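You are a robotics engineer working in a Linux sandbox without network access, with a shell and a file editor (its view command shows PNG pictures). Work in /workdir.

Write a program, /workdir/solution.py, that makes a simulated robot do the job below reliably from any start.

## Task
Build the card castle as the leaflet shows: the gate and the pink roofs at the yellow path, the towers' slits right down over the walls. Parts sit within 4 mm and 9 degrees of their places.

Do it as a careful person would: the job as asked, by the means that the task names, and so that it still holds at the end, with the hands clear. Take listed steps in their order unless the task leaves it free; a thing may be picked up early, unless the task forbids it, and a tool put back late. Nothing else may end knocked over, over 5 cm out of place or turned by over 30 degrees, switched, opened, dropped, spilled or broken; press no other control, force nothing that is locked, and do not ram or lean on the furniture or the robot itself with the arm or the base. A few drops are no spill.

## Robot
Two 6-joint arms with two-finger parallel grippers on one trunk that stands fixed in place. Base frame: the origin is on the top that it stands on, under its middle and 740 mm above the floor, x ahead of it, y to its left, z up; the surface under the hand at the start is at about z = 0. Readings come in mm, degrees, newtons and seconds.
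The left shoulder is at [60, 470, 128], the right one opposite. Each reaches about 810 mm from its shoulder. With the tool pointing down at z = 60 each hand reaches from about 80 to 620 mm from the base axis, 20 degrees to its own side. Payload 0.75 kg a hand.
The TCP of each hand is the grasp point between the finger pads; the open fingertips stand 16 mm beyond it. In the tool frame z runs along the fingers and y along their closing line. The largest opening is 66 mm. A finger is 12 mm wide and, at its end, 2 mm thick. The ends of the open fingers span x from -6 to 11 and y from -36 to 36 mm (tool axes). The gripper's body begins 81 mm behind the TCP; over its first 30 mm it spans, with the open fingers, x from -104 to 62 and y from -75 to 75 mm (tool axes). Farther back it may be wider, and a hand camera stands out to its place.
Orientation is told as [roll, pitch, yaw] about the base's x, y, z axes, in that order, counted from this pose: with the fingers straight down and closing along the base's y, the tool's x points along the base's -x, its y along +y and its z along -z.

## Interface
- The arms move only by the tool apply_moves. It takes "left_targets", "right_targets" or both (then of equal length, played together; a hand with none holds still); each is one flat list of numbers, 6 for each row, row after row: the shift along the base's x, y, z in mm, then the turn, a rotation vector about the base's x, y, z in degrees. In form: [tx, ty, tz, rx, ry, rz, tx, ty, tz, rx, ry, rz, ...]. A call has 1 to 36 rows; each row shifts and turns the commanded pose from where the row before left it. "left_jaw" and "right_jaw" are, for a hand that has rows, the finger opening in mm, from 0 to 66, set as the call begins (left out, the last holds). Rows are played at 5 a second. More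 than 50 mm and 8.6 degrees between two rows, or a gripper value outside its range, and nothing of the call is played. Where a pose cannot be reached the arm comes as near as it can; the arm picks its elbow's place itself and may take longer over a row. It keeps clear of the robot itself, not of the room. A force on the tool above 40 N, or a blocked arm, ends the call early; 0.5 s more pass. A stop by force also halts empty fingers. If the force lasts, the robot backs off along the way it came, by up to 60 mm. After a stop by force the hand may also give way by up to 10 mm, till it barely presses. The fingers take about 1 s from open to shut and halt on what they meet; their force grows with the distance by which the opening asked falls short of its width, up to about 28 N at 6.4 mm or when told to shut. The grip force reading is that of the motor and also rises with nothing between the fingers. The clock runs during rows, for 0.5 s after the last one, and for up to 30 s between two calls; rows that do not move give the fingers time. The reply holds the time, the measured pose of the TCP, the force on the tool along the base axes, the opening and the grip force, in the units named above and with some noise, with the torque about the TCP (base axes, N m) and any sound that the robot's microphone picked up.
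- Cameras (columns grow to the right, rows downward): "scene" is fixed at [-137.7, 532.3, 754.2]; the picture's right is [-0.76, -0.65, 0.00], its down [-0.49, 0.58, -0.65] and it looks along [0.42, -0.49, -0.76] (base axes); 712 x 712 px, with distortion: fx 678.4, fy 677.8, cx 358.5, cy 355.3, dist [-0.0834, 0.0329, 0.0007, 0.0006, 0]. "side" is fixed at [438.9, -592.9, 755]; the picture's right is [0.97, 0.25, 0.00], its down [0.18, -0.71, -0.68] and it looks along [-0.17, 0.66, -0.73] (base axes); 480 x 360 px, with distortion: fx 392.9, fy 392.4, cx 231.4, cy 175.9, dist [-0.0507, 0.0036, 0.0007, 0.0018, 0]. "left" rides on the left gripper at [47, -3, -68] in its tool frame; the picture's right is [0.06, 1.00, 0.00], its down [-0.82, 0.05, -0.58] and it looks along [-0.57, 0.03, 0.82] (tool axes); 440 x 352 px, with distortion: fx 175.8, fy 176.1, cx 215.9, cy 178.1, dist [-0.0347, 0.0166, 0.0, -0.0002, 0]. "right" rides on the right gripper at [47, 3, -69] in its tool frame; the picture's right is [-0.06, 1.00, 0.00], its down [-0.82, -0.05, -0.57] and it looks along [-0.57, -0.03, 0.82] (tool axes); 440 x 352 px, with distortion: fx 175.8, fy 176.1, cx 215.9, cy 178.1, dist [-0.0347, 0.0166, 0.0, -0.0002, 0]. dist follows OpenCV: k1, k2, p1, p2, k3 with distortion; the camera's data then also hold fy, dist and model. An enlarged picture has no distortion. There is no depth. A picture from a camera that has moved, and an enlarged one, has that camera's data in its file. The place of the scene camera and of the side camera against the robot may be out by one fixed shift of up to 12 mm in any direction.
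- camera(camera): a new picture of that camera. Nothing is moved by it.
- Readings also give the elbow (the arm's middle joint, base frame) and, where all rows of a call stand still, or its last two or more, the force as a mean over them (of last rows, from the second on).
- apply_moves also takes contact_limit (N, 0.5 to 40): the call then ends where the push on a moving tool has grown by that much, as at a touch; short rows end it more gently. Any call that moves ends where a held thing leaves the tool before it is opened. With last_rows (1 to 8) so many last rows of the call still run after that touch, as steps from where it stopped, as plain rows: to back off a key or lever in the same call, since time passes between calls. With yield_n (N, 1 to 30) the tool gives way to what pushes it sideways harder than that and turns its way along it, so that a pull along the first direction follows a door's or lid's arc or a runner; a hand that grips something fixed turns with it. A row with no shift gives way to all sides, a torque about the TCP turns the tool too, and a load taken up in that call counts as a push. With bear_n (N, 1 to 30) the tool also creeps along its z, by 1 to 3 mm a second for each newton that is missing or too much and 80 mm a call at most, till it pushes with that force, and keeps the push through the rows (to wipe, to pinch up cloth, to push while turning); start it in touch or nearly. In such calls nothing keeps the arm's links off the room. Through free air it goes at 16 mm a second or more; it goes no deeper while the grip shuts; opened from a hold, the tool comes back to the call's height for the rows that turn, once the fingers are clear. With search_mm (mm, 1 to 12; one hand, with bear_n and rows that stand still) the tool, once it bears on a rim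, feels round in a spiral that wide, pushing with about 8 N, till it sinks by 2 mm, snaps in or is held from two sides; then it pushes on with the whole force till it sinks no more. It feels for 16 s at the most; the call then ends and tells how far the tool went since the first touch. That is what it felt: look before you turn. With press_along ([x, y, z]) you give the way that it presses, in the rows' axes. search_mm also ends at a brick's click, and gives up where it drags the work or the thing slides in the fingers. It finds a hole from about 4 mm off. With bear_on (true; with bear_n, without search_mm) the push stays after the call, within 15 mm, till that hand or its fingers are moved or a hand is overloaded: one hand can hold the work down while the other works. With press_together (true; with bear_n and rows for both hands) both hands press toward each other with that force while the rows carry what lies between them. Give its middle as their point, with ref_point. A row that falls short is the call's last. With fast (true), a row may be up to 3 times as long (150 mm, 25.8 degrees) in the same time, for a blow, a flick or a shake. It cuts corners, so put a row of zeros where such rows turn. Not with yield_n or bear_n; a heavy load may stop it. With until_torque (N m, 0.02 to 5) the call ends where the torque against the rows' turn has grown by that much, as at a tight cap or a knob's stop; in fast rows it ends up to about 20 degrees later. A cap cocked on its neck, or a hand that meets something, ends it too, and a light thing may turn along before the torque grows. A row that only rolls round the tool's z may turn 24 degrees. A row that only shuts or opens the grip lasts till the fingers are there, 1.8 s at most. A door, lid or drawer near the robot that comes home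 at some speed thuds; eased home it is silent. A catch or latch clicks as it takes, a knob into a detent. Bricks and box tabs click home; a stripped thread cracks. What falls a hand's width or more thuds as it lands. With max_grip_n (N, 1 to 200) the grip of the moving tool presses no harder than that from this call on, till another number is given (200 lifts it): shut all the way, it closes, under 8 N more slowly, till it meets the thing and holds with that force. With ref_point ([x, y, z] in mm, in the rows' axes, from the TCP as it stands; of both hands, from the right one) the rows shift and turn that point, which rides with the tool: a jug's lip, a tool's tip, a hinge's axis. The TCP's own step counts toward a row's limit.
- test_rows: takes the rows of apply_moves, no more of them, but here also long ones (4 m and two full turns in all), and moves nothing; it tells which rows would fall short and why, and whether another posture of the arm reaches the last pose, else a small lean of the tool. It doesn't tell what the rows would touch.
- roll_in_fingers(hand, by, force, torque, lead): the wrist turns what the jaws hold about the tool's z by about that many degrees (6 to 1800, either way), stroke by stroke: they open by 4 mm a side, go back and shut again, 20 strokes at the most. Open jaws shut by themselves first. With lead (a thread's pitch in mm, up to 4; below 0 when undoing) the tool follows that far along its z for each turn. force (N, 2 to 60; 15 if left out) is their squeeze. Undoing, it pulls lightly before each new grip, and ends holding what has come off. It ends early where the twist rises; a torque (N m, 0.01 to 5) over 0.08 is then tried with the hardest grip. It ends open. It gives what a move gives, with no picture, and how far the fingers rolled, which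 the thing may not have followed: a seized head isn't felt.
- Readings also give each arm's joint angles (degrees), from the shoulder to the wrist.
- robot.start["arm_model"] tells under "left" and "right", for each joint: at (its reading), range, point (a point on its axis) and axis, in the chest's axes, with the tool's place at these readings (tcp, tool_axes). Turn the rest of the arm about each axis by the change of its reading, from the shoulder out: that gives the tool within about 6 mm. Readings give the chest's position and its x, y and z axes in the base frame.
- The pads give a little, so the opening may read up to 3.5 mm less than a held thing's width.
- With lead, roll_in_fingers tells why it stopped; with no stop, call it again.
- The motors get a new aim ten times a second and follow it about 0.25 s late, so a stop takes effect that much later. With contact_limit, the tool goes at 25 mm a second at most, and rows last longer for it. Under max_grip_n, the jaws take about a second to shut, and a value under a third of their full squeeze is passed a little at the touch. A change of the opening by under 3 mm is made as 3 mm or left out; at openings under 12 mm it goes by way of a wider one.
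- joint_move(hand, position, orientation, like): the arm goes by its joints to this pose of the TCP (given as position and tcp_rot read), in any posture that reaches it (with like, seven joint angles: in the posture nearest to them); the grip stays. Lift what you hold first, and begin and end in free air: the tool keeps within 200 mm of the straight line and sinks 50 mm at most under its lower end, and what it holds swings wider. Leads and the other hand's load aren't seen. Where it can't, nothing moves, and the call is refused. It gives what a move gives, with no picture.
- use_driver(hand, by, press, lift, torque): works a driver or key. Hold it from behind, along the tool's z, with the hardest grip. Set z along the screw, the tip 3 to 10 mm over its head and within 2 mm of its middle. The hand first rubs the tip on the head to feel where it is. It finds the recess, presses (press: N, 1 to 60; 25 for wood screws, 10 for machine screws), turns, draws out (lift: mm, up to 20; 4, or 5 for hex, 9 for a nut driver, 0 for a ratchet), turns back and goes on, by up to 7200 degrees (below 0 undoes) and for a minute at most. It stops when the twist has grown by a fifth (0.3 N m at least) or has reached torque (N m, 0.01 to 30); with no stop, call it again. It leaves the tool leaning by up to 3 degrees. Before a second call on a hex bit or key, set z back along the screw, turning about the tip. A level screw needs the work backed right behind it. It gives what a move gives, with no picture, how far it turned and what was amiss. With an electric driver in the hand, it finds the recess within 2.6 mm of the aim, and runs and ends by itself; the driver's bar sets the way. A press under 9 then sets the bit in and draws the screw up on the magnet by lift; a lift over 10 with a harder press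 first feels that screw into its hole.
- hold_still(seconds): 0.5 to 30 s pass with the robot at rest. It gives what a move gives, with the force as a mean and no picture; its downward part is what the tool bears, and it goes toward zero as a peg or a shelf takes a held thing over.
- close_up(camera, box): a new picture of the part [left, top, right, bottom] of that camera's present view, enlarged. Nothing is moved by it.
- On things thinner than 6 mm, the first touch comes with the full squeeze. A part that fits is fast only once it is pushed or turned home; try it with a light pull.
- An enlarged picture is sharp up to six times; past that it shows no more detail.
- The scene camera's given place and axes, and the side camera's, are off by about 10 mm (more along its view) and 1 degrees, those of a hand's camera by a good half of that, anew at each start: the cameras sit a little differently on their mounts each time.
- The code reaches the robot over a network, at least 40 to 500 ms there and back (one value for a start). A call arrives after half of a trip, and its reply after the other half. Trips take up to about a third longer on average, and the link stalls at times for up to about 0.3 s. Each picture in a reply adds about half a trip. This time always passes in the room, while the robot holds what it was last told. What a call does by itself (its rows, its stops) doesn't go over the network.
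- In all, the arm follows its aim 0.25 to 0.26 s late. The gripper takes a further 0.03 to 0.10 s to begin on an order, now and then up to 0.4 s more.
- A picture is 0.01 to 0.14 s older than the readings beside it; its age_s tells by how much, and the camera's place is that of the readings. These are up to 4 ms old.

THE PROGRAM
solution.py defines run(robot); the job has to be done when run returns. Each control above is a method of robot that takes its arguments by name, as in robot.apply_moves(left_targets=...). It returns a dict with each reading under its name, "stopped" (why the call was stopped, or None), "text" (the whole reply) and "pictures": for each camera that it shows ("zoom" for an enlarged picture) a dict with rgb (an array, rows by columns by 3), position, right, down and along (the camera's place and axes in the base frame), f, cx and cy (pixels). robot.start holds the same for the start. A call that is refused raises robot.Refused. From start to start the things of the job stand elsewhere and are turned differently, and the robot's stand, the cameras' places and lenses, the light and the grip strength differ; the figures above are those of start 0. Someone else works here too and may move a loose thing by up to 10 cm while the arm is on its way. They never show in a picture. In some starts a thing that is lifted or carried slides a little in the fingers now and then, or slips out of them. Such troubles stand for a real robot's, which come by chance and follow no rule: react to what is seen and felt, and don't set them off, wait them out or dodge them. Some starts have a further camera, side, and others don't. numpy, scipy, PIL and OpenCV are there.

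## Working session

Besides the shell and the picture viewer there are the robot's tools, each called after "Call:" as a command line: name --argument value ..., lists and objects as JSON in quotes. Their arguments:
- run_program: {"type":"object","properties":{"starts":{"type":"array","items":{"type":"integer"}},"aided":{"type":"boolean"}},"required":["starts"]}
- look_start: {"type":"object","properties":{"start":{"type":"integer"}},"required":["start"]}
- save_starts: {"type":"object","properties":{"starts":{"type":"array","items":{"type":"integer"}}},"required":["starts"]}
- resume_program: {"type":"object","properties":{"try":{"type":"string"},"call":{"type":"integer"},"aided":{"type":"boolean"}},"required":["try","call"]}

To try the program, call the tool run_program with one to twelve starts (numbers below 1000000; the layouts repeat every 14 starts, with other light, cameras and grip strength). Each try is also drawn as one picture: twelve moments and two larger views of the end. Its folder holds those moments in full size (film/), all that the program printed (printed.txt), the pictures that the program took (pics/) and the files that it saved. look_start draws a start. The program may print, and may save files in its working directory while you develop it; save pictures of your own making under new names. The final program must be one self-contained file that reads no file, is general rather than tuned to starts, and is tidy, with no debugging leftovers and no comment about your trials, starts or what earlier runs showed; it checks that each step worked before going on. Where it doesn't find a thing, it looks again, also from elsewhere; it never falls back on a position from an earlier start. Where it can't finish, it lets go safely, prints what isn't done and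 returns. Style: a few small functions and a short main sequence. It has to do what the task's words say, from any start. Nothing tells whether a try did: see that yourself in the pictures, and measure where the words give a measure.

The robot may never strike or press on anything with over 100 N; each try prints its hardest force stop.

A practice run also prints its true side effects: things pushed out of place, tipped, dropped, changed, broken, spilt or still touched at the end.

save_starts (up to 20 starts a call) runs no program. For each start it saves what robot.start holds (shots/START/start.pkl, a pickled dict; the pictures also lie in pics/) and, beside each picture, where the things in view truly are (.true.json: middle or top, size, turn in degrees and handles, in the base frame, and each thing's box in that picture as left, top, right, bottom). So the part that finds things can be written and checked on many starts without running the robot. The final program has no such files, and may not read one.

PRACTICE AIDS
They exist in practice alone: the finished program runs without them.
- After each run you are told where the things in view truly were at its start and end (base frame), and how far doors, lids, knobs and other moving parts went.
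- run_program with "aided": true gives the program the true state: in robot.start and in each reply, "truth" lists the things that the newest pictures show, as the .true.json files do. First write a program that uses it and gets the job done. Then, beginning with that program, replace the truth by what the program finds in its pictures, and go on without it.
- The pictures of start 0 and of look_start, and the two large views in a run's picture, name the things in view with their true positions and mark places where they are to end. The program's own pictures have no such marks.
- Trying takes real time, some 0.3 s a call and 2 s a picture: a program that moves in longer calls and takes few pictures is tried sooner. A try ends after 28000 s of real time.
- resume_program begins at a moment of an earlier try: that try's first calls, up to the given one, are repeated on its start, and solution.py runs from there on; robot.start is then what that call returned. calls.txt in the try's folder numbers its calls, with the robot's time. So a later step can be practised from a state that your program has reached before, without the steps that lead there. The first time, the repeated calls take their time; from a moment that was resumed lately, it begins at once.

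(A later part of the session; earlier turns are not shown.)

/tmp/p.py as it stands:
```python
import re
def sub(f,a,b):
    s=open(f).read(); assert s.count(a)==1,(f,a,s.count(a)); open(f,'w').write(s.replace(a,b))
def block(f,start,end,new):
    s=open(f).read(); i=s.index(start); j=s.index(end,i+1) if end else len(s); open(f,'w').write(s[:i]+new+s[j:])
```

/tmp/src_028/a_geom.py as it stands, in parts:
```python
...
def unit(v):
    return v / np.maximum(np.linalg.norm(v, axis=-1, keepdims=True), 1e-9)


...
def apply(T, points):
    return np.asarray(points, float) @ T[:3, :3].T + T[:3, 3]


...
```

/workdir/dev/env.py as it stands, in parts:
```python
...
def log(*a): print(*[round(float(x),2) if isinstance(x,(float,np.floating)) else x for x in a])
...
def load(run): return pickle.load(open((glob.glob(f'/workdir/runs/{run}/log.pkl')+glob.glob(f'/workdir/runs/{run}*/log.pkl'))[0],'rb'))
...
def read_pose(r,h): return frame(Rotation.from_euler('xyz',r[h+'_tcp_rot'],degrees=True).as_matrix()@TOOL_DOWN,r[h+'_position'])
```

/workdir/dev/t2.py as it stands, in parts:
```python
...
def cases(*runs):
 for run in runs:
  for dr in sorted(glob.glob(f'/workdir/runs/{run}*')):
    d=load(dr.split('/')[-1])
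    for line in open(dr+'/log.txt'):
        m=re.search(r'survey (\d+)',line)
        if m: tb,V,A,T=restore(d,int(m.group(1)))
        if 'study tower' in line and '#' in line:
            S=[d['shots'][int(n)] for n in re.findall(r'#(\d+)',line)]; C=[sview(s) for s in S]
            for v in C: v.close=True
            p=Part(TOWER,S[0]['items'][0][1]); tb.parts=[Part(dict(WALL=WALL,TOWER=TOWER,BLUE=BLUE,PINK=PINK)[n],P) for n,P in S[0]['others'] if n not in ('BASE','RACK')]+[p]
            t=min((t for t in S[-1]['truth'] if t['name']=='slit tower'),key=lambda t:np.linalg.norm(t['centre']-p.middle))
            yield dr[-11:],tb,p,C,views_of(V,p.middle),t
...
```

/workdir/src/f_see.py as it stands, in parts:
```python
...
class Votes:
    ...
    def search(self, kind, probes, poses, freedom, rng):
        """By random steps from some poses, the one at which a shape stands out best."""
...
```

View /tmp/a.png

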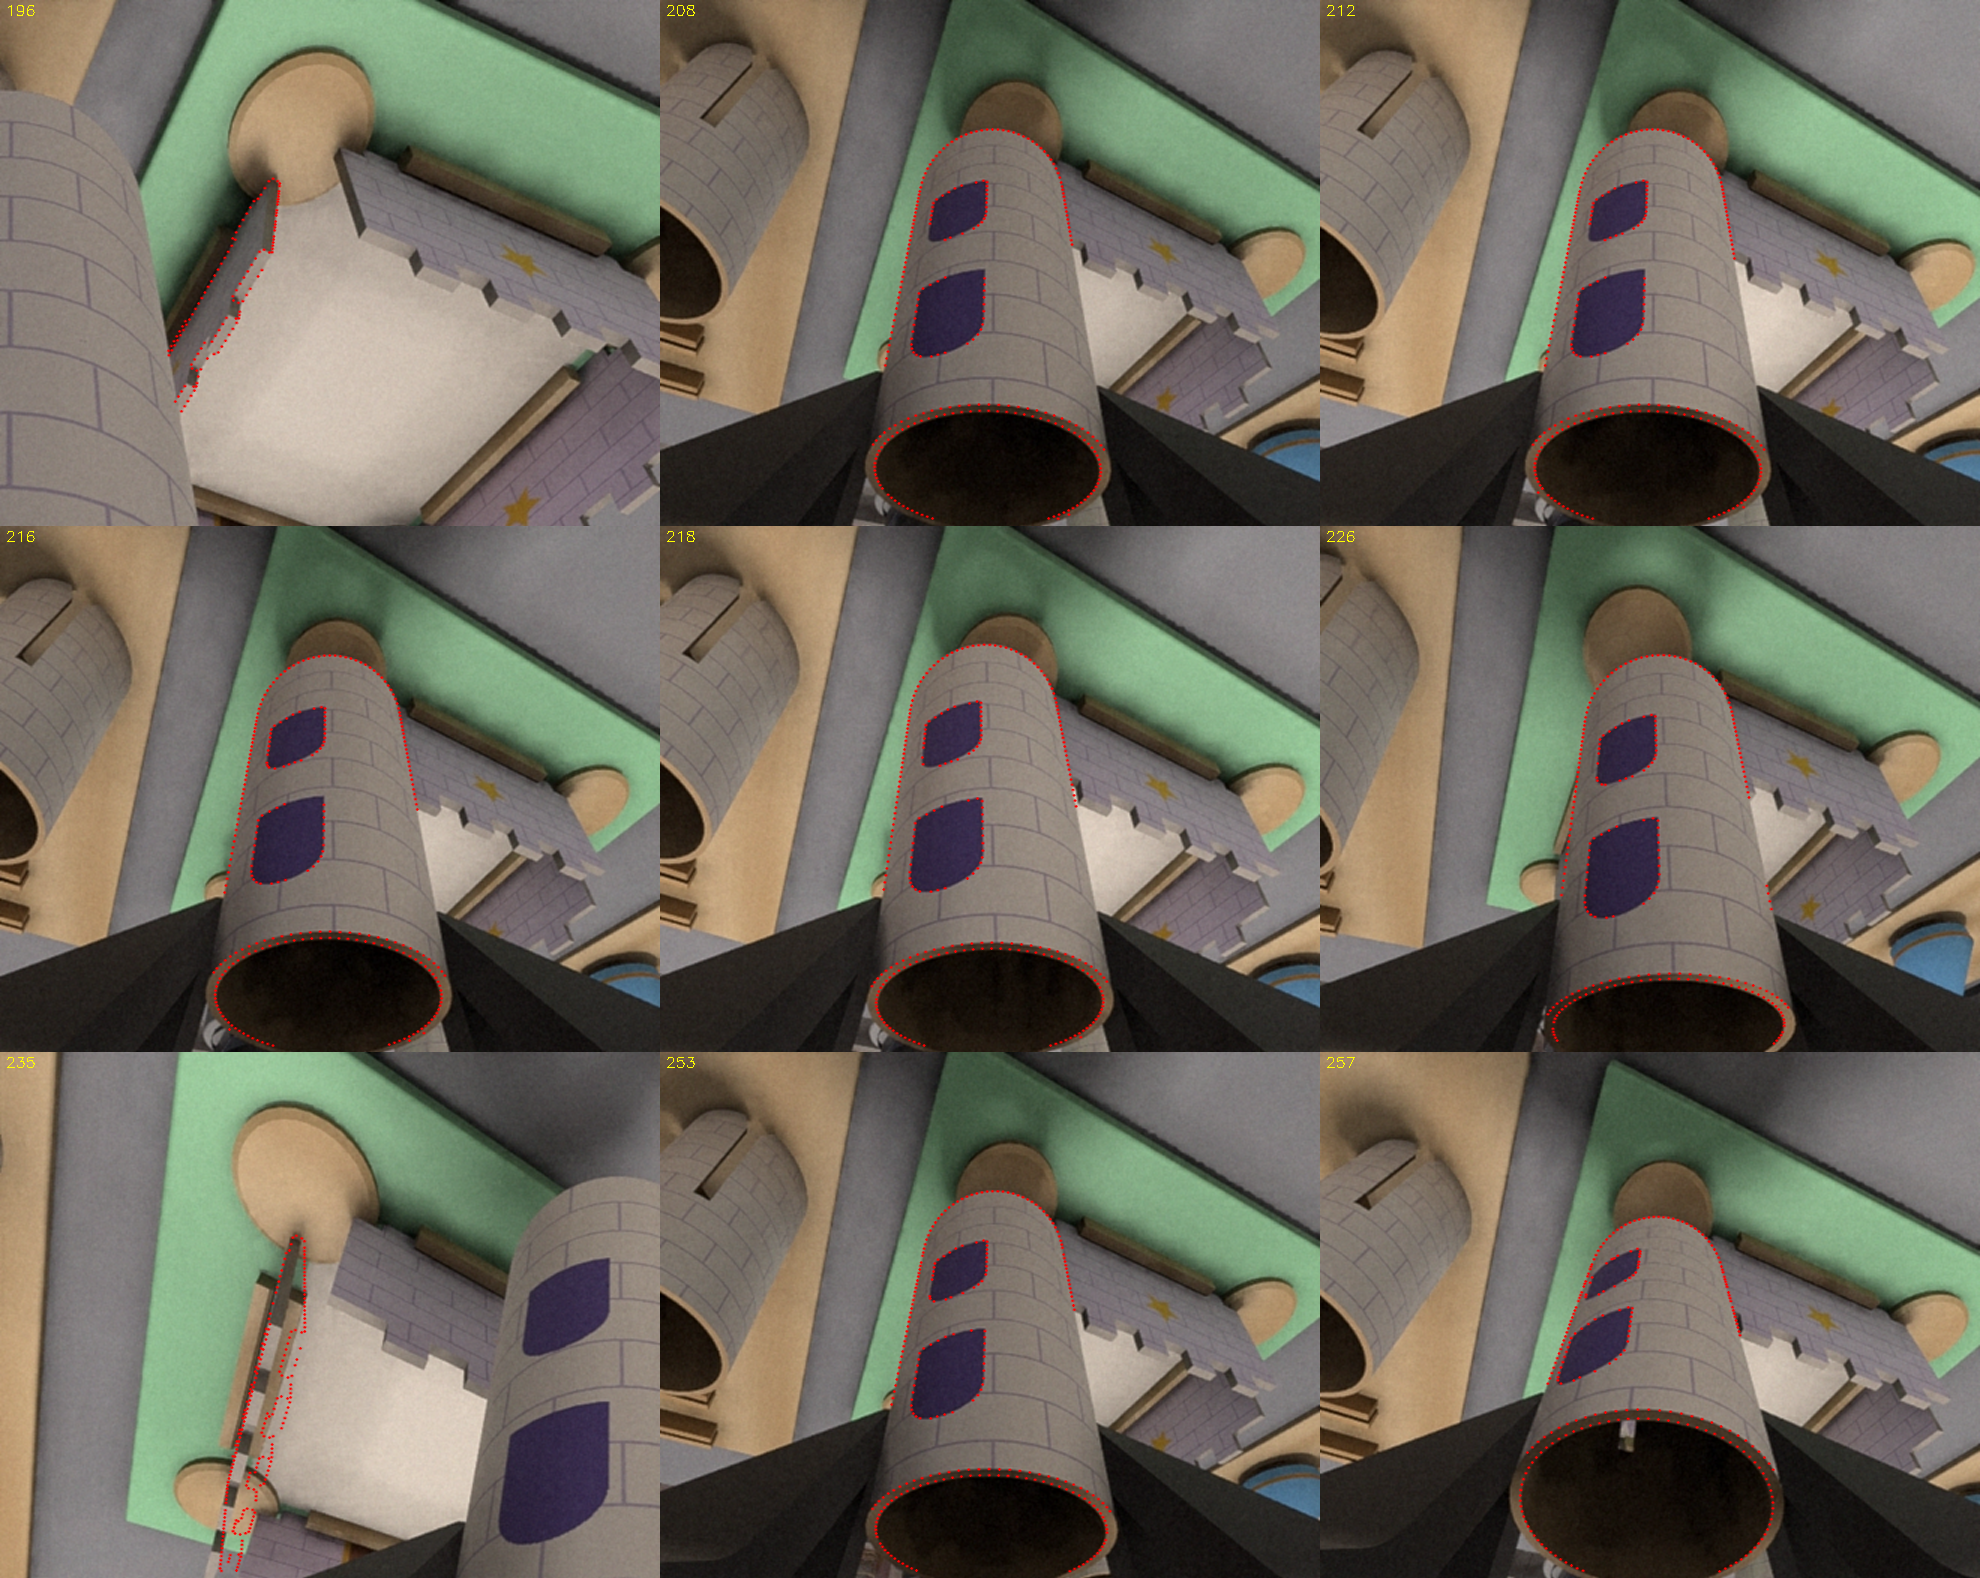

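```bash
cd /workdir && cat > dev/rel.py <<'EOF'
# what happens to walls at their release
exec(open('/workdir/dev/env.py').read())
import re
for run in sorted(sum([glob.glob(f'/workdir/runs/{r}*') for r in sys.argv[1:]],[])):
    if not os.path.exists(run+'/log.pkl'): continue
    d=pickle.load(open(run+'/log.pkl','rb')); R=d['rec']; L=open(run+'/log.txt').read().split('\n')
    mv=[(k,l) for k,l in enumerate(L) if '== move' in l]
    for (k,l),(k2,l2) in zip(mv,mv[1:]):
        if not re.search('move (wall|gate)',l) or 'None' in l: continue
        c0,c1=int(l.split()[-1]),int(l2.split()[-1]); h=l.split()[-4]
        op=[c for c in range(c0+4,c1) if R[c][1].get(h+'_jaw')==39.0]
        ins=[x for x in L[k:k2] if 'insert' in x]
        if not op or not ins: continue
        c=op[-1]; P=read_pose(R[c][2],h); out=[]
        tip=apply(P,[3.5,0,16])
        for j in range(c-2,c1):
            T=[t for t in R[j][2].get('truth') or [] if t['name'].endswith('wall') and np.linalg.norm((t['centre']-tip)[:2])<30]
            if T: out.append((j-c,T[0]))
        n=P[:3,0]*[1,1,0]; n=unit(n)
        mo=[(apply(read_pose(R[j][2],h),[3.5,0,16])-apply(read_pose(R[c-1][2],h),[3.5,0,16])) if h+'_position' in R[j][2] else np.zeros(3) for j in (c,c+1)]
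        miss=np.array(re.findall(r'-?\d+\.?\d*',ins[-1].split('[')[1]),float)
        print(run[-10:],h[0],l.split()[-2],'miss n %.1f z %.1f tilt %.1f load %d'%(miss[:3]@n,miss[2],miss[3:6]@np.cross(Z,n),miss[6]),'| open',np.round([mo[0]@n,mo[0]@P[:3,1],mo[0][2]],1),'up',np.round([mo[1]@n,mo[1]@P[:3,1],mo[1][2]],1),'|',' '.join('%d:t%d'%(j,t['tilt']) for j,t in out[:4]),'n%.0f'%((out[-1][1]['centre']-np.array(out[0][1]['centre']))@n) if out else '')
EOF
sed -i '2a import os' dev/rel.py; python3 dev/rel.py 028 031
```

```text
Traceback (most recent call last):
  File "/workdir/dev/rel.py", line 21, in <module>
    mo=[(apply(read_pose(R[j][2],h),[3.5,0,16])-apply(read_pose(R[c-1][2],h),[3.5,0,16])) if h+'_position' in R[j][2] else np.zeros(3) for j in (c,c+1)]
                                                      ~~~~~~~~~^^^^^^^^^^^^^
  File "<string>", line 34, in read_pose
KeyError: 'right_tcp_rot'
```

```bash
cd /workdir && python3 - <<'EOF'
exec(open('/tmp/p.py').read())
sub('dev/rel.py',"        mo=[(apply(read_pose(R[j][2],h),[3.5,0,16])-apply(read_pose(R[c-1][2],h),[3.5,0,16]))","        cb=max(j for j in range(c) if h+'_tcp_rot' in R[j][2])\n        mo=[(apply(read_pose(R[j][2],h),[3.5,0,16])-apply(read_pose(R[cb][2],h),[3.5,0,16]))")
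EOF
python3 dev/rel.py 028 031
```

```text
028_start0 r -20.0 miss n 0.0 z -0.2 tilt 0.3 load 32 | open [-0.5 -0.7 -0.4] up [-1.1  1.4 11.9] | -2:t0 -1:t0 0:t2 1:t4 n-2
028_start0 r -20.0 miss n -0.7 z 0.3 tilt 0.9 load 32 | open [-0.  -0.4 -1.1] up [-0.7 -0.1 12.1] | -2:t0 -1:t0 0:t9 1:t9 n-4
028_start0 r -20.0 miss n 0.4 z -1.0 tilt 0.1 load 32 | open [-0.   0.  -0.9] up [-0.5  0.6 12.9] | -2:t0 -1:t0 0:t9 1:t9 n4
028_start0 r -20.0 miss n 0.3 z -0.1 tilt 0.2 load 32 | open [-1.2 -0.3  0. ] up [-0.7 -0.7 10.1] | -2:t0 -1:t0 0:t1 1:t9 n4
028_start1 l -30.0 miss n -0.1 z -0.2 tilt 0.2 load 32 | open [ 0.5  0.4 -0.1] up [ 0.7  0.3 11.9] | -2:t0 -1:t0 0:t0 1:t0 n0
028_start1 l -20.0 miss n -0.5 z -0.1 tilt 1.4 load 32 | open [-0.2 -0.3 -0.5] up [ 2.2 -0.6 10. ] | -2:t1 -1:t1 0:t3 1:t0 n1
028_start1 l -40.0 miss n 0.1 z -0.2 tilt 0.2 load 32 | open [ 0.3  0.5 -0.3] up [ 1.4 -1.3  5.6] | -2:t1 -1:t1 0:t3 1:t3 n-1
028_start1 l -15.0 miss n -0.8 z 0.2 tilt 0.7 load 32 | open [ 0.   0.3 -0.3] up [ 0.2  1.2 15.3] | -2:t0 -1:t0 0:t1 1:t9 n-5
028_start2 l -30.0 miss n -0.4 z -0.0 tilt -0.5 load 32 | open [-0.8  1.5  0.7] up [ 0.8 -1.9  9.2] | -2:t0 -1:t0 0:t1 1:t9 n-4
028_start2 l -20.0 miss n -0.6 z 0.0 tilt 1.7 load 32 | open [ 1.3  1.1 -2.2] up [4.2 0.5 5.9] | -2:t1 -1:t1 0:t9 1:t9 n-4
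028_start2 l -15.0 miss n -0.7 z -0.2 tilt 0.5 load 32 | open [-1.   0.9  0.2] up [ 1.4  0.3 15.7] | -2:t0 -1:t0 0:t0 1:t9 n-5
028_start2 l -45.0 miss n 0.3 z -0.0 tilt -0.7 load 32 | open [-0.8  1.  -0.5] up [-0.2 -0.3  9.2] | -2:t0 -1:t0 0:t0 1:t9 n4
028_start3 l -25.0 miss n -0.4 z 0.4 tilt 0.0 load 32 | open [-0.8  0.4 -0.6] up [-1.8  0.1  7.2] | -2:t1 -1:t1 0:t1 1:t0 n-0
028_start3 l -20.0 miss n -0.3 z -0.5 tilt 1.6 load 32 | open [-0.3  0.2  0. ] up [2.2 0.1 9.2] | -2:t2 -1:t2 0:t9 1:t9 n-4
028_start3 l -15.0 miss n 0.3 z -0.3 tilt 1.2 load 32 | open [0. 0. 0.] up [ 1.1 -0.2 10.3] | -2:t2 -1:t2 0:t0 1:t0 n1
028_start3 l -35.0 miss n -0.2 z -0.9 tilt 0.7 load 32 | open [ 1.3  1.3 -3.1] up [2.8 1.  5.4] | -2:t1 -1:t1 0:t9 1:t9 n-4
028_start4 l -30.0 miss n -0.0 z -0.1 tilt 0.6 load 32 | open [-0.3 -0.1 -0.3] up [-0.5 -2.  12.3] | -2:t1 -1:t1 0:t5 1:t5 n-2
028_start4 l -20.0 miss n -0.4 z 0.2 tilt 1.8 load 32 | open [-0.3 -0.9 -1.3] up [ 1.9 -1.  11. ] | -2:t1 -1:t1 0:t6 1:t6 n-3
028_start4 l -20.0 miss n 0.4 z -0.2 tilt 1.0 load 32 | open [-0.2  0.3  0. ] up [-0.6 -1.1 12.2] | -2:t1 -1:t1 0:t1 1:t0 n1
028_start4 l -40.0 miss n 0.0 z -0.0 tilt 0.7 load 32 | open [ 0.  -0.6 -0.8] up [ 1.4 -0.6 10.1] | -2:t1 -1:t1 0:t2 1:t2 n-1
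028_start5 l -30.0 miss n -0.3 z 0.1 tilt 0.4 load 32 | open [-0.3  0.1  0.3] up [-0.2 -0.7 10.7] | -2:t1 -1:t1 0:t0 1:t0 n0
028_start5 l -25.0 miss n 0.2 z -0.1 tilt 0.7 load 32 | open [-0.1 -0.2  0.1] up [ 2.7 -0.1 10.1] | -2:t1 -1:t1 0:t1 1:t0 n1
028_start5 l -5.0 miss n 1.6 z -1.1 tilt -0.8 load 32 | open [ 0.2 -0.1  0.2] up [ 1.1 -0.1 10.2] | -2:t1 -1:t1 0:t0 1:t0 n1
028_start5 l -35.0 miss n -0.3 z 0.2 tilt 0.5 load 32 | open [-0.2  0.2  0.1] up [1.5 0.3 9.8] | -2:t0 -1:t1 0:t0 1:t0 n0
028_start6 l -35.0 miss n -0.1 z 0.0 tilt 0.2 load 32 | open [ 0.1  0.2 -0.1] up [-1.1 -0.1 13.6] | -2:t0 -1:t0 0:t5 1:t5 n-2
028_start6 l -25.0 miss n 0.2 z -0.2 tilt 0.5 load 32 | open [ 0.3  0.2 -0.4] up [ 2.8 -0.1  9.6] | -2:t1 -1:t1 0:t1 1:t0 n-0
028_start6 l -5.0 miss n -0.1 z -0.4 tilt 1.0 load 32 | open [ 2.5 -0.4 -0.2] up [ 2.5 -0.7 10.9] | -2:t1 -1:t1 0:t1 1:t0 n0
028_start6 l -40.0 miss n 0.2 z -0.1 tilt -1.6 load 32 | open [ 0.1 -0.2 -2.3] up [ 0.9 -0.5  9.2] | -2:t1 -1:t1 0:t1 1:t9 n-5
028_start7 r -20.0 miss n -0.5 z 0.2 tilt 0.2 load 32 | open [-0.   0.8 -0.4] up [ 0.1  1.  11.8] | -2:t0 -1:t0 0:t0 1:t0 n0
028_start7 r -30.0 miss n -0.7 z -0.3 tilt 1.4 load 32 | open [-0.2  0.   0.1] up [-0.9  0.2 11.7] | -2:t0 -1:t0 0:t0 1:t0 n0
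028_start7 r -20.0 miss n -0.7 z 0.3 tilt 0.8 load 32 | open [-0.9 -0.  -0.2] up [1.4 0.9 9.4] | -2:t0 -1:t0 0:t1 1:t9 n-4
028_start7 r -35.0 miss n -0.3 z 0.3 tilt 0.5 load 32 | open [ 0.3 -1.7 -0.1] up [ 3.1 -1.7  5.5] | -2:t1 -1:t1 0:t9 1:t9 n-4
31_start10 l -30.0 miss n 0.3 z -0.8 tilt 0.0 load -1 | open [-0.1  0.   0.1] up [ 0.2 -0.2 15.3] | -2:t1 -1:t1 0:t0 1:t0 n0
31_start10 l -20.0 miss n -0.5 z -0.0 tilt 0.8 load 4 | open [-0.2 -0.3  0. ] up [ 0.1  1.2 13.3] | -2:t0 -1:t0 0:t3 1:t6 n3
31_start10 l -10.0 miss n -0.0 z -0.4 tilt -0.1 load 1 | open [-0.  -0.6 -0. ] up [-0.4 -0.5 13.3] | -2:t0 -1:t0 0:t0 1:t0 n0
31_start10 l -40.0 miss n -0.0 z -0.0 tilt 0.0 load 2 | open [ 0.  -0.  -0.3] up [ 0.4  0.4 14.4] | -2:t1 -1:t1 0:t3 1:t3 n2
31_start12 l -35.0 miss n -0.1 z 0.1 tilt 0.5 load 5 | open [-0.5  0.2 -1.2] up [ 0.1 -0.3 13.4] | -2:t0 -1:t1 0:t3 1:t3 n-2
31_start12 l -25.0 miss n 0.2 z -0.1 tilt 0.3 load 4 | open [-0.2 -0.4 -1. ] up [ 0.3 -0.2 12.8] | -2:t0 -1:t0 0:t2 1:t2 n-1
31_start12 l -20.0 miss n -0.7 z 0.1 tilt 0.8 load 1 | open [-0.5  0.6 -0.5] up [ 0.  -0.7 13.3] | -2:t0 -1:t0 0:t1 1:t9 n-5
31_start12 l -40.0 miss n 0.2 z 0.1 tilt -0.1 load 3 | open [-0.9 -2.2  0.1] up [ 0.5 -1.1 12.3] | -2:t0 -1:t0 0:t9 1:t9 n-4
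031_start2 l -30.0 miss n -0.5 z -0.1 tilt 0.2 load 5 | open [ 0.3 -0.6 -2.8] up [ 0.5 -2.1  8.8] | -2:t0 -1:t0 0:t9 1:t9 n-4
031_start2 l -20.0 miss n -0.6 z -0.2 tilt 1.0 load 2 | open [-0.3  0.1 -0.4] up [ 1.1 -1.3 12.8] | -2:t0 -1:t0 0:t1 1:t0 n0
031_start2 l -15.0 miss n -0.7 z -0.0 tilt 0.7 load 0 | open [ 0.8 -0.7 -0.4] up [ 0.6  0.5 17.8] | -2:t0 -1:t0 0:t0 1:t9 n-4
031_start5 l -30.0 miss n 0.1 z -0.4 tilt -0.0 load 2 | open [-0.4 -0.4 -1.4] up [-0.2 -1.2 12.7] | -2:t1 -1:t1 0:t3 1:t3 n-2
031_start5 l -25.0 miss n -0.5 z -0.0 tilt 0.4 load 4 | open [-0.4 -0.6  0.1] up [ 0.4 -0.4 12.3] | -2:t0 -1:t0 0:t0 1:t5 n-2
031_start5 l -5.0 miss n -1.2 z 0.3 tilt 1.0 load 3 | open [0.1 0.  0.2] up [-1.4 -0.4 13.7] | -2:t0 -1:t0 0:t0 1:t0 n0
031_start5 l -35.0 miss n -0.1 z 0.1 tilt 0.9 load 2 | open [ 0.  -0.2 -0. ] up [-0.5 -1.  14.8] | -2:t1 -1:t1 0:t1 1:t0 n0
031_start7 r -20.0 miss n -0.5 z 0.3 tilt 0.4 load 7 | open [-1.1 -1.5  0.4] up [-1.  -1.5 12.5] | -2:t0 -1:t0 0:t1 1:t4 n2
```

```bash
cd /workdir && grep -n -A3 "WAY" /tmp/src_028/f_plan.py | head -12; python3 dev/ins.py 031_start5 490 566; python3 dev/ins.py 031_start10 588 683
```

```text
41:SHORT_WAY = [(height, 1) for height in (12, 8, 5, 2, 0)]
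42:LONG_WAY = [*((height, 1) for height in (68, 62, 57, 53, 50, 47)), (42, 0.6), (36, 0.2), (27, 0), (18, 0), (9, 0),
43-            (5, 0), (2, 0), (0, 0)]
44-ALL_ROUND = range(0, 360, 10)
45:WALL = Kind("wall", 4, wall_model(), ("lilac",), WALL_TOP, 33, 39, SHORT_WAY, (0, 180), (-90, 90), merlon_pinches())
46:SIDEWAYS = [side * lean for side in (-1, 1) for lean in (75, 90, 105, 120, 135)]
47:TOWER = Kind("tower", 4, tower_model(), ("white", "hole", "purple"), TOWER_TOP, 44, 62, LONG_WAY, (0,), (0, 90),
48-             pinches((0, 0, 80), 12, ALL_ROUND, range(-60, 61, 5))
49:             + [pinch for z in (65, 47, 30, 15) for pinch in pinches((0, 0, z), 12, ALL_ROUND, SIDEWAYS, (65 - z) / 8)])
50:BLUE, PINK = (Kind(paint + " roof", 2, roof_model(paint), (paint,), ROOF_TOP, 52, 66, SHORT_WAY, ALL_ROUND,
51:                   (0, 0, 12, 24, 120), pinches((0, 0, 13), 12, ALL_ROUND, [*range(-70, 71, 5), *SIDEWAYS]))
52-              for paint in ("blue", "pink"))
 494 offset [-0.12 -6.59 -0. ]
496 72 [ 1.59 -2.8 -1.76 -0.21 -0.18 -0.17] 2 #273 0.81 | 90,86,133 y-87 t1 | 162,86,44 y3 t0 | 98,17,44 y-87 t7
498 67 [-0.17 1.13 0.65 0.22 -0.24 -0.18] 2 #275 0.85 | 92,82,126 y-87 t1 | 162,86,44 y3 t0 | 98,17,44 y-87 t7
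499 62 [-1.3 0.77 0.22 -0.12 -0.04 0.13] 1 #277 0.85 | 93,82,121 y-87 t1 | 162,86,44 y3 t0 | 98,17,44 y-87 t7
500 58 [ 0.38 -0.73 -0.29 -0.13 0.12 0.02] 2 #279 0.86 | 91,84,118 y-87 t1 | 162,86,44 y3 t0 | 98,17,44 y-87 t7
502 54 [ 1.06 0.6 3.19 0.18 -0.13 0.27] 2 #281 0.84 | 91,82,110 y-87 t1 | 162,86,44 y3 t0 | 98,17,44 y-87 t7
504 51 [-0.03 0.98 2.01 0.14 0.16 -0.16] 0 #283 0.84 | 91,82,108 y-87 t1 | 162,86,44 y3 t1 | 98,17,44 y-87 t7
506 50 [-0.14 1.03 0.9 0.09 -0.04 0.22] -1 #285 0.83 | 94,82,108 y-87 t1 | 162,86,44 y3 t1 | 99,17,44 y-87 t5
507 49.5 [ 0.12 2.32 0.99 0.38 0.04 -0.05] 0 #287 0.83 | 96,81,108 y-87 t1 | 162,85,44 y4 t1 | 100,17,44 y-87 t3
509 49 [-0.8 0.21 0.43 0.23 0.05 -0.23] -1 #289 0.85 | 99,83,108 y-86 t1 | 162,85,44 y3 t1 | 102,17,44 y-87 t0
511 44 [-1.41 -2.55 -3.15 -0.6 0.28 -0.06] 2 #291 0.87 | 99,85,106 y-87 t1 | 162,87,44 y3 t1 | 102,17,44 y-87 t2
514 44 [-0.57 -2. -3.09 -0.57 0.24 0.06] 6 #293 0.88 | 98,85,106 y-87 t1 | 161,86,44 y3 t1 | 102,17,44 y-87 t1
516 44 [0.01 3.58 1.42 1.03 0.3 0.12] 1 #295 0.72 | 98,80,101 y-87 t6 | 162,83,44 y3 t7 | 102,17,44 y-87 t2
518 36 [ 1.57 1.2 -5.14 0.17 -0.52 -0.12] 6 #297 0.58 | 98,81,99 y-88 t7 | 162,83,44 y3 t6 | 102,17,44 y-87 t2
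520 36 [ 1.77 0.28 -4.78 -0.3 -0.55 -0.34] 7 #299 0.55 | 98,82,98 y-88 t8 | 163,83,44 y3 t6 | 103,17,44 y-87 t3
523 36 [ 0.42 0.07 0.89 -0.26 -0.07 1.11] 7 #301 0.5 | 98,82,98 y-89 t8 | 164,83,44 y3 t5 | 103,17,44 y-87 t4
526 27 [ 1.24 0.28 -1.94 -0.01 -0.23 -0.08] 7 #303 0.35 | 98,83,97 y-90 t8 | 164,83,44 y3 t5 | 103,17,44 y-87 t3
 538 offset [ 0.16 -6.59 0. ]
539 72 [-1.87 -3.15 0.9 -0.34 0.2 -0.46] 1 #314 0.78 | 94,86,135 y-87 t0 | 164,86,44 y3 t0 | 103,17,44 y-87 t4
541 67 [-0.11 1.15 3.52 -0. -0.23 -0.1 ] -1 #316 0.76 | 92,83,128 y-87 t1 | 164,86,44 y3 t0 | 103,17,44 y-87 t4
542 62 [-0.13 -0.46 -1.68 -0.33 0.03 -0.12] 0 #318 0.75 | 92,84,128 y-87 t0 | 164,86,44 y3 t0 | 103,17,44 y-87 t4
544 58 [ 1.2 -0.29 -1.23 -0.22 -0.2 -0.1 ] 2 #320 0.77 | 91,83,123 y-87 t1 | 164,86,44 y3 t0 | 103,17,44 y-87 t4
545 54 [ 1.15 0.92 1.59 -0.1 -0.36 -0.21] 3 #322 0.76 | 91,82,117 y-87 t1 | 164,86,44 y3 t0 | 103,17,44 y-87 t4
547 51 [-0.37 -0.6 0.79 -0.04 -0.01 0.12] 1 #324 0.75 | 92,84,114 y-87 t1 | 164,86,44 y3 t0 | 103,17,44 y-87 t4
548 50 [-0.39 -0.16 -0.06 -0.3 0.21 -0.12] 1 #326 0.77 | 94,83,114 y-87 t1 | 164,86,44 y3 t0 | 104,17,44 y-87 t6
550 49.5 [ 0.02 1.01 -0.53 -0.04 -0.05 -0.28] 1 #328 0.75 | 96,82,114 y-87 t1 | 164,86,44 y3 t0 | 106,17,44 y-87 t9
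551 49 [ 0.05 1. -0.38 0.25 -0. -0.57] 1 #330 0.76 | 98,83,113 y-87 t1 | 164,86,44 y3 t0 | 107,17,43 y-87 t12
554 44 [-1.55 0.76 -4.4 0.86 0.2 -0.45] 5 #332 0.78 | 100,84,112 y-87 t3 | 164,86,44 y3 t0 | 108,17,43 y-87 t14
555 44 [-0.51 1.16 -0.12 0.47 0.38 -1.86] 6 #334 0.59 | 98,84,112 y-85 t4 | 164,86,44 y3 t0 | 108,17,43 y-87 t14
557 36 [ 1.32 -2.18 -3.89 -0.97 0.02 -0.36] 8 #336 0.37 | 97,84,110 y-84 t8 | 164,86,44 y3 t1 | 108,17,43 y-87 t15
 565 !! TROUBLE the tower sits badly in the fingers 545
 588 == move tower [348. 265. 46.] 4 [119. 57. 13.] left 0.01 -20.0 575
 609 offset [-0.15 0.02 -0. ]
610 72 [ 0.59 -1.74 0.18 -0.68 -0.21 0.41] 2 #352 0.94 | 120,62,131 y-93 t0 | 184,59,44 y-1 t0 | 118,-5,44 y-92 t0
611 67 [ 1.38 1.39 1.78 0.15 -0.48 0.15] 1 #354 0.94 | 119,60,125 y-92 t1 | 184,59,44 y-1 t0 | 118,-5,44 y-92 t0
612 67 [-0.05 0.9 -0.17 0.24 -0.21 -0.26] 0 #356 0.93 | 120,60,127 y-92 t1 | 184,59,44 y-1 t0 | 118,-5,44 y-92 t0
613 62 [-0.12 -2.16 0.57 -0.03 -0.02 0.17] 2 #358 0.93 | 120,63,121 y-92 t1 | 184,59,44 y-1 t0 | 118,-5,44 y-92 t0
614 58 [-0.71 -0.56 0.94 -0.12 -0. 0.1 ] 1 #360 0.92 | 121,61,117 y-92 t1 | 184,59,44 y-1 t0 | 118,-5,44 y-92 t0
615 54 [-0.58 -0.77 0.59 -0.21 -0.03 -0. ] 2 #362 0.95 | 121,62,113 y-92 t1 | 184,59,44 y-1 t0 | 118,-5,44 y-92 t0
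616 51 [-0.24 -0.15 -0.36 -0.12 -0.01 -0.05] 2 #364 0.96 | 120,61,111 y-92 t1 | 184,59,44 y-1 t0 | 118,-5,44 y-92 t0
617 50 [-0.14 -0.41 -1.2 -0.18 -0.02 -0.02] 2 #366 0.91 | 120,61,110 y-92 t1 | 184,59,44 y-1 t0 | 118,-5,44 y-92 t0
619 49.5 [ 1.38 0.49 1.32 0.23 -0.19 0.42] 1 #368 0.93 | 119,60,107 y-92 t1 | 184,59,44 y-1 t0 | 118,-5,44 y-91 t1
620 49 [ 1.4 0.38 0.39 0.09 -0.27 0.21] -2 #370 0.95 | 119,60,108 y-92 t1 | 184,59,44 y-1 t0 | 118,-5,44 y-91 t1
622 44 [ 0.43 0.82 -3.21 0.21 0.01 0.31] 5 #372 0.93 | 120,60,106 y-92 t1 | 184,58,44 y-1 t1 | 118,-5,44 y-91 t0
624 44 [-0.38 1.42 -2.99 -0.22 0.74 0.03] 9 #374 0.94 | 120,59,106 y-92 t1 | 185,58,44 y-1 t1 | 119,-5,44 y-91 t1
625 44 [-1.26 0.38 -2.5 0.29 1.82 -0.73] 7 #376 0.88 | 120,61,106 y-91 t2 | 185,59,44 y-1 t1 | 120,-5,45 y-91 t2
627 36 [-0.08 -0.61 0.23 -0.12 0.06 -0.16] 6 #378 0.4 | 121,61,106 y-86 t2 | 186,60,44 y-1 t3 | 121,-4,45 y-91 t5
 647 offset [-0.15 0.29 -0. ]
649 72 [-1.05 -1.57 1.67 -0.25 -0.1 -0.23] 2 #390 0.95 | 122,63,129 y-92 t1 | 186,58,44 y-2 t0 | 119,-5,44 y-91 t0
650 67 [ 2.47 -0.2 2.03 0.05 -0.45 0.33] 2 #392 0.95 | 118,61,124 y-93 t1 | 186,58,44 y-2 t0 | 119,-5,44 y-91 t0
652 67 [ 1.73 0.29 1.51 0.01 -0.36 0.03] -2 #394 0.97 | 119,61,125 y-92 t1 | 186,58,44 y-2 t0 | 119,-5,44 y-91 t0
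653 67 [-0.78 0.16 -0.85 -0.13 -0.06 -0.13] -3 #396 0.96 | 121,61,127 y-92 t1 | 186,58,44 y-2 t0 | 119,-5,44 y-91 t0
654 62 [-1.04 0.4 -2.31 0.09 0.16 0.25] 2 #398 0.96 | 121,61,123 y-92 t1 | 186,58,44 y-2 t0 | 119,-5,44 y-91 t0
655 62 [-0.67 -0.35 -0.05 -0. 0.11 0.18] 2 #400 0.97 | 121,62,121 y-92 t1 | 186,58,44 y-2 t0 | 119,-5,44 y-91 t0
657 58 [ 0.36 -0.38 -0.57 -0.24 -0.14 -0.08] 0 #402 0.97 | 120,61,117 y-92 t1 | 186,58,44 y-2 t0 | 119,-5,44 y-91 t0
658 54 [ 0.55 -0.58 -0.69 -0.35 -0.22 -0.02] 2 #404 0.97 | 120,62,113 y-92 t1 | 186,58,44 y-2 t0 | 119,-5,44 y-91 t0
659 51 [-0.28 -0.54 1.1 -0.11 0.05 0.07] 2 #406 0.95 | 120,62,109 y-92 t1 | 186,58,44 y-2 t0 | 119,-5,44 y-91 t0
661 50 [ 0.33 1.15 0.41 0.35 -0.09 0.23] 0 #408 0.97 | 120,60,108 y-92 t1 | 186,58,44 y-2 t0 | 119,-5,44 y-91 t0
662 49.5 [ 0.24 1.11 -0.03 0.29 -0.1 0.26] 0 #410 0.97 | 120,60,108 y-92 t1 | 186,58,44 y-2 t0 | 119,-5,44 y-91 t0
663 49 [ 0.88 -2. -0.17 -0.37 -0.26 0.17] -1 #412 0.98 | 119,63,108 y-92 t1 | 186,59,44 y-2 t1 | 118,-5,44 y-91 t1
666 44 [ 0.71 -1.84 0.57 -0.34 -0.14 0.08] 2 #414 0.96 | 119,63,102 y-92 t1 | 186,59,44 y-2 t1 | 118,-5,44 y-91 t1
668 36 [ 0.06 -0.4 0.4 -0.38 -0.12 0.15] 1 #416 0.97 | 120,61,94 y-92 t1 | 186,59,44 y-2 t1 | 119,-5,44 y-91 t0
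669 27 [-0.09 -0.56 -0.16 -0.39 -0.05 -0.05] 1 #418 0.97 | 120,61,86 y-92 t1 | 186,58,44 y-2 t0 | 118,-5,44 y-91 t0
671 18 [ 0.43 -0.32 0.88 -0.1 -0.09 0.25] 1 #420 0.93 | 120,61,76 y-92 t1 | 186,58,44 y-2 t0 | 118,-5,44 y-91 t1
673 10 [-0.53 -0.38 -1.02 -0.11 0.04 -0.07] 3 #422 0.97 | 120,61,70 y-92 t1 | 186,58,44 y-2 t0 | 118,-5,44 y-91 t0
675 6 [-1.14 -0.39 -0.23 -0.15 0.2 -0.14] 2 #424 0.97 | 121,61,65 y-92 t1 | 186,58,44 y-2 t0 | 119,-5,44 y-91 t0
676 3 [-0.72 -0.09 1.1 -0.18 0.28 0.11] 2 #426 0.94 | 120,60,61 y-92 t1 | 186,58,44 y-2 t0 | 119,-5,44 y-91 t0
678 0 [-0.28 -0.17 -0.8 -0.75 0.47 0.08] 4 #428 0.97 | 120,60,60 y-92 t0 | 186,58,44 y-2 t0 | 118,-5,44 y-91 t0
 683 == move tower [217. 150. 54.] 6 [244. -78. 12.] left 0.02 -25.0 680
```

```bash
cd /workdir && cat > dev/catch.py <<'EOF'
# tower insertions: true height, lateral offsets to the two walls' tops
exec(open('/workdir/dev/env.py').read())
import re,os
for run in sorted(sum([glob.glob(f'/workdir/runs/{r}*') for r in sys.argv[1:]],[])):
    if not os.path.exists(run+'/log.pkl'): continue
    d=pickle.load(open(run+'/log.pkl','rb')); S=d['shots']; L=open(run+'/log.txt').read().split('\n'); row=[]
    def flush():
        if row: print(run[-11:],' '.join(row))
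        del row[:]
    for l in L:
        if '#' in l and 'refit' in l: last=int(re.findall(r'#(\d+)',l)[0])
        if 'offset' in l or '==' in l: flush(); off=re.sub(' +',' ',l.split('offset')[-1])[:18]
        if 'insert' in l and S[last]['items'][0][0]=='TOWER':
            s=S[last]; mid=apply(s['items'][0][1],47.5*Z); h=float(l.split()[2])
            me=min([t for t in s['truth'] if t['name']=='slit tower'],key=lambda t:np.linalg.norm(t['centre']-mid))
            miss=np.array(re.findall(r'-?\d+\.?\d*',l.split('[')[1]),float)
            if not row: row.append(l.split()[0]+off)
            if 20<h<50: row.append('%d>%d%s'%(h,me['centre'][2]-60,'(%.1f,%.1f)'%tuple(miss[:2]) if h>42 else '')+'!'*int(miss[2]<-2.5))
    flush()
EOF
python3 dev/catch.py 028 031
```

```text
/028_start0 423 [7.98 8.14 0. ] 47>45(0.2,-0.1) 42>43 36>38 27>27
/028_start0 467 [7.27 0.73 0. ] 47>46(0.1,0.4) 42>40 36>36 27>28
/028_start0 516 [-1.28 -7.66 0. ] 47>46(1.9,-0.3) 42>40 36>34 27>26
/028_start0 614 [0.57 1.5 0. ] 47>46(-0.8,-0.2) 42>39 36>34 27>23
/028_start1 497 [ 0.29 -7.52 0. ] 47>45(0.6,-0.4) 42>39 36>35 27>25
/028_start1 554 [0.65 0.56 0. ] 47>46(-1.4,0.7) 42>46! 42>42 36>37 27>26
/028_start1 717 [8. 0.79 0. ] 47>44(0.2,-1.2) 42>39 36>35 27>26
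/028_start1 848 [ 1.64 -0.82 0. ] 47>47(-0.4,-0.6) 42>41 36>35 27>24
/028_start2 470 [ 7.65 -8.07 0. ] 47>46(-0.0,-0.8) 42>46 36>45
/028_start2 486 [ 7.65 -7.08 0. ]
/028_start2 511 [ 7.66 -7.07 0. ] 47>50(-3.4,0.1)
/028_start2 525 [ 7.65 -6.9 0. ] 47>51(-3.3,1.1)!
/028_start2 543 [ 7.65 -6.83 0. ]
/028_start2 652 [-8.9 -7.51 0. ] 47>46(-1.0,0.4) 42>46! 42>46! 42>45! 36>44
/028_start2 676 [-8.9 -7.51 0. ] 47>46(-1.3,1.4) 42>41 36>35 27>26
/028_start2 726 [ 0.36 -8.03 0. ] 47>47(0.3,0.4) 42>39 36>32 27>24
/028_start2 775 [-6.59 -1.74 0. ] 47>49(-4.1,2.4) 42>45 36>37
/028_start2 796 [-6.57 -0.27 0. ] 47>50(4.8,-0.1)
/028_start2 825 [-6.58 -1.36 0. ] 47>50(5.6,-1.7)
/028_start2 840 [-6.57 -0.8 0. ] 47>50(4.7,0.0)
/028_start2 862 [-6.57 -0.8 0. ] 47>49(3.5,-0.3)
/028_start2 952 [ 8.5 -0.7 0. ] 47>46(1.5,0.5) 42>41 36>40! 36>40! 36>40!
/028_start2 970 [ 8.61 -0.46 0. ] 47>46(1.9,1.1) 42>41 36>40! 36>40
/028_start2 988 [ 8.54 -0.43 0. ] 47>46(1.0,0.5) 42>41 36>39! 27>36
/028_start2 1083 [ 7.5 -1.56 0. ] 47>53(1.9,-1.3)
/028_start2 1096 [ 8.61 -1.08 0. ] 47>46(-0.0,0.6) 42>40 36>40! 36>39
/028_start2 1114 [ 8.61 -0.97 0. ] 47>46(0.8,0.6) 42>40 36>36 27>27
/028_start2 1157 [-1.52 0.36 0. ] 47>51(-1.3,0.1) 42>49
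/028_start2 1183 [-1.52 0.36 0. ] 47>51(-0.4,1.5)
/028_start2 1283 [ 1.62 -1.38 0. ] 47>47(0.4,0.2) 42>39 36>35 27>26
/028_start3 446 [7.67 0.29 0. ] 47>44(-0.7,-1.5) 42>40 36>35 27>27
/028_start3 487 [7.97 0.23 0. ] 47>46(0.1,0.2) 42>40 36>34 27>24
/028_start3 538 [ 0.23 -0.63 0. ] 47>50(-0.9,3.0)! 42>43 36>34 27>25
/028_start3 589 [ 0.48 -0.68 0. ] 47>47(0.7,0.2) 42>42 36>36 27>28
/028_start4 538 [7.77 0.33 0. ] 47>45(1.5,-1.5) 42>40 36>33 27>25
/028_start4 587 [1.51 0.58 0. ] 47>49(-1.8,-1.0) 42>43 36>36 27>24
/028_start4 635 [ 0.67 -8.13 0. ] 47>46(0.4,0.2) 42>38 36>35 27>26
/028_start4 689 [0.43 0.54 0. ] 47>46(0.7,-1.3) 42>40 36>35 27>25
/028_start5 605 [0.18 0.31 0. ] 47>46(0.6,0.4) 42>43 36>36 27>25
/028_start5 660 [0.44 0.43 0. ] 47>47(0.5,1.3) 42>43 36>32 27>28
/028_start5 831 [ 0.94 -1.21 0. ] 47>45(0.2,0.7) 42>40 36>35 27>26
/028_start6 430 [7.6 0.47 0. ] 47>48(-0.4,-1.6) 42>43 36>38 27>24
/028_start6 474 [-0.06 1.39 0. ] 47>47(0.2,-1.8) 42>42 36>35 27>28
/028_start6 526 [-0.8 -7.84 0. ] 47>47(0.3,1.7) 42>42 36>34 27>27
/028_start6 579 [1.58 0.65 0. ] 47>44(1.6,-1.4) 42>38 36>32 27>23
/028_start7 457 [ 7.85 -0.55 0. ] 47>48(-0.1,1.0) 42>41 36>35 27>29
/028_start7 502 [7.49 0.14 0. ] 47>46(0.9,0.7) 42>46! 42>46! 42>46!
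/028_start7 521 [7.64 0.14 0. ] 47>46(1.2,1.1) 42>42 36>35 27>27
/028_start7 575 [-1.33 -0.3 0. ] 47>46(0.3,-0.8) 42>46! 42>39 36>34 27>27
/028_start7 622 [-1.06 -0.3 0. ] 47>45(-0.9,0.8) 42>44! 42>40 36>32 27>24
031_start10 385 [-0.81 2.25 0. ] 49>48(-0.0,-0.2) 49>49(-0.2,0.4) 44>44(-0.4,-0.0) 36>35 27>26
031_start10 424 [-0.15 -7.89 -0.  49>54(-2.4,-2.5)! 49>53(-2.2,-4.4)! 49>52(-2.1,-5.7) 49>55(-1.3,3.6)! 49>54(-1.1,4.7)! 49>54(-0.9,6.3)!
031_start10 454 [-0.22 -7.89 0. ] 49>51(5.5,1.8) 49>51(-1.2,-0.1)
031_start10 562 [8.1 7.63 0. ] 49>48(1.1,-0.8) 49>49(-0.1,0.0) 44>45(-0.2,-0.4) 36>38 27>28
031_start10 610 [-0.15 0.02 -0. ] 49>47(1.4,0.5) 49>48(1.4,0.4) 44>46(0.4,0.8)! 44>46(-0.4,1.4)! 44>46(-1.3,0.4) 36>46
031_start10 649 [-0.15 0.29 -0. ] 49>48(0.2,1.1) 49>48(0.9,-2.0) 44>42(0.7,-1.8) 36>34 27>26
031_start10 701 [-0.08 -0.25 0. ] 49>50(0.1,-0.2) 49>48(0.1,-0.7) 44>47(-1.4,1.7)! 44>46(-0.7,0.7) 36>37 27>27
031_start12 424 [7.84 2.64 0. ] 49>50(-0.5,-0.9) 49>49(0.7,-0.1) 44>46(0.5,-0.6) 36>38 27>27
031_start12 479 [-8. -0.42 -0. ] 49>51(0.7,-0.1) 49>50(0.1,0.2) 44>44(-0.4,-1.0) 36>38 27>28
031_start12 577 [ 0.05 -7.73 -0.  49>49(-0.8,-0.1) 49>49(-0.7,-0.0) 44>44(-0.2,-0.5) 36>35 27>27
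031_start12 674 [ 0.21 -0.44 0. ] 49>48(0.3,0.5) 49>49(-0.3,-1.1) 44>43(0.3,0.2) 36>36 27>25
/031_start5 337 [ 0.18 5.72 -0. ] 49>48(1.1,0.4) 49>50(-0.6,0.8) 44>45(0.1,0.6) 36>39 36>35 27>29
/031_start5 438 [-0.27 0.27 0. ] 49>47(1.2,0.0) 49>47(1.1,-1.3) 44>42(0.3,0.5) 36>37 27>25
/031_start5 496 [-0.12 -6.59 -0.  49>48(0.1,2.3) 49>48(-0.8,0.2) 44>46(-1.4,-2.5)! 44>46(-0.6,-2.0)! 44>41(0.0,3.6) 36>39! 36>38! 36>38 27>37
/031_start5 539 [ 0.16 -6.59 0. ] 49>54(0.0,1.0) 49>53(0.1,1.0) 44>52(-1.6,0.8)! 44>52(-0.5,1.2) 36>50!
/031_start5 664 [ 7.56 -0.68 -0. 
/031_start5 692 [ 8.17 -0.02 -0.  49>48(-0.7,0.8) 49>49(-0.6,-0.1) 44>46(0.4,-0.3)! 44>46(0.4,-1.0)! 44>46(0.3,-0.2)!
/031_start5 723 [-0.52 -0.42 -0.  49>48(0.2,-1.3) 49>48(-1.7,-0.2) 44>43(1.0,0.7) 36>35 27>25
/031_start5 868 [0.18 0.28 0. ] 49>48(0.4,0.9) 49>49(0.8,-0.9) 44>42(0.8,1.8) 36>39 36>37 27>29
```

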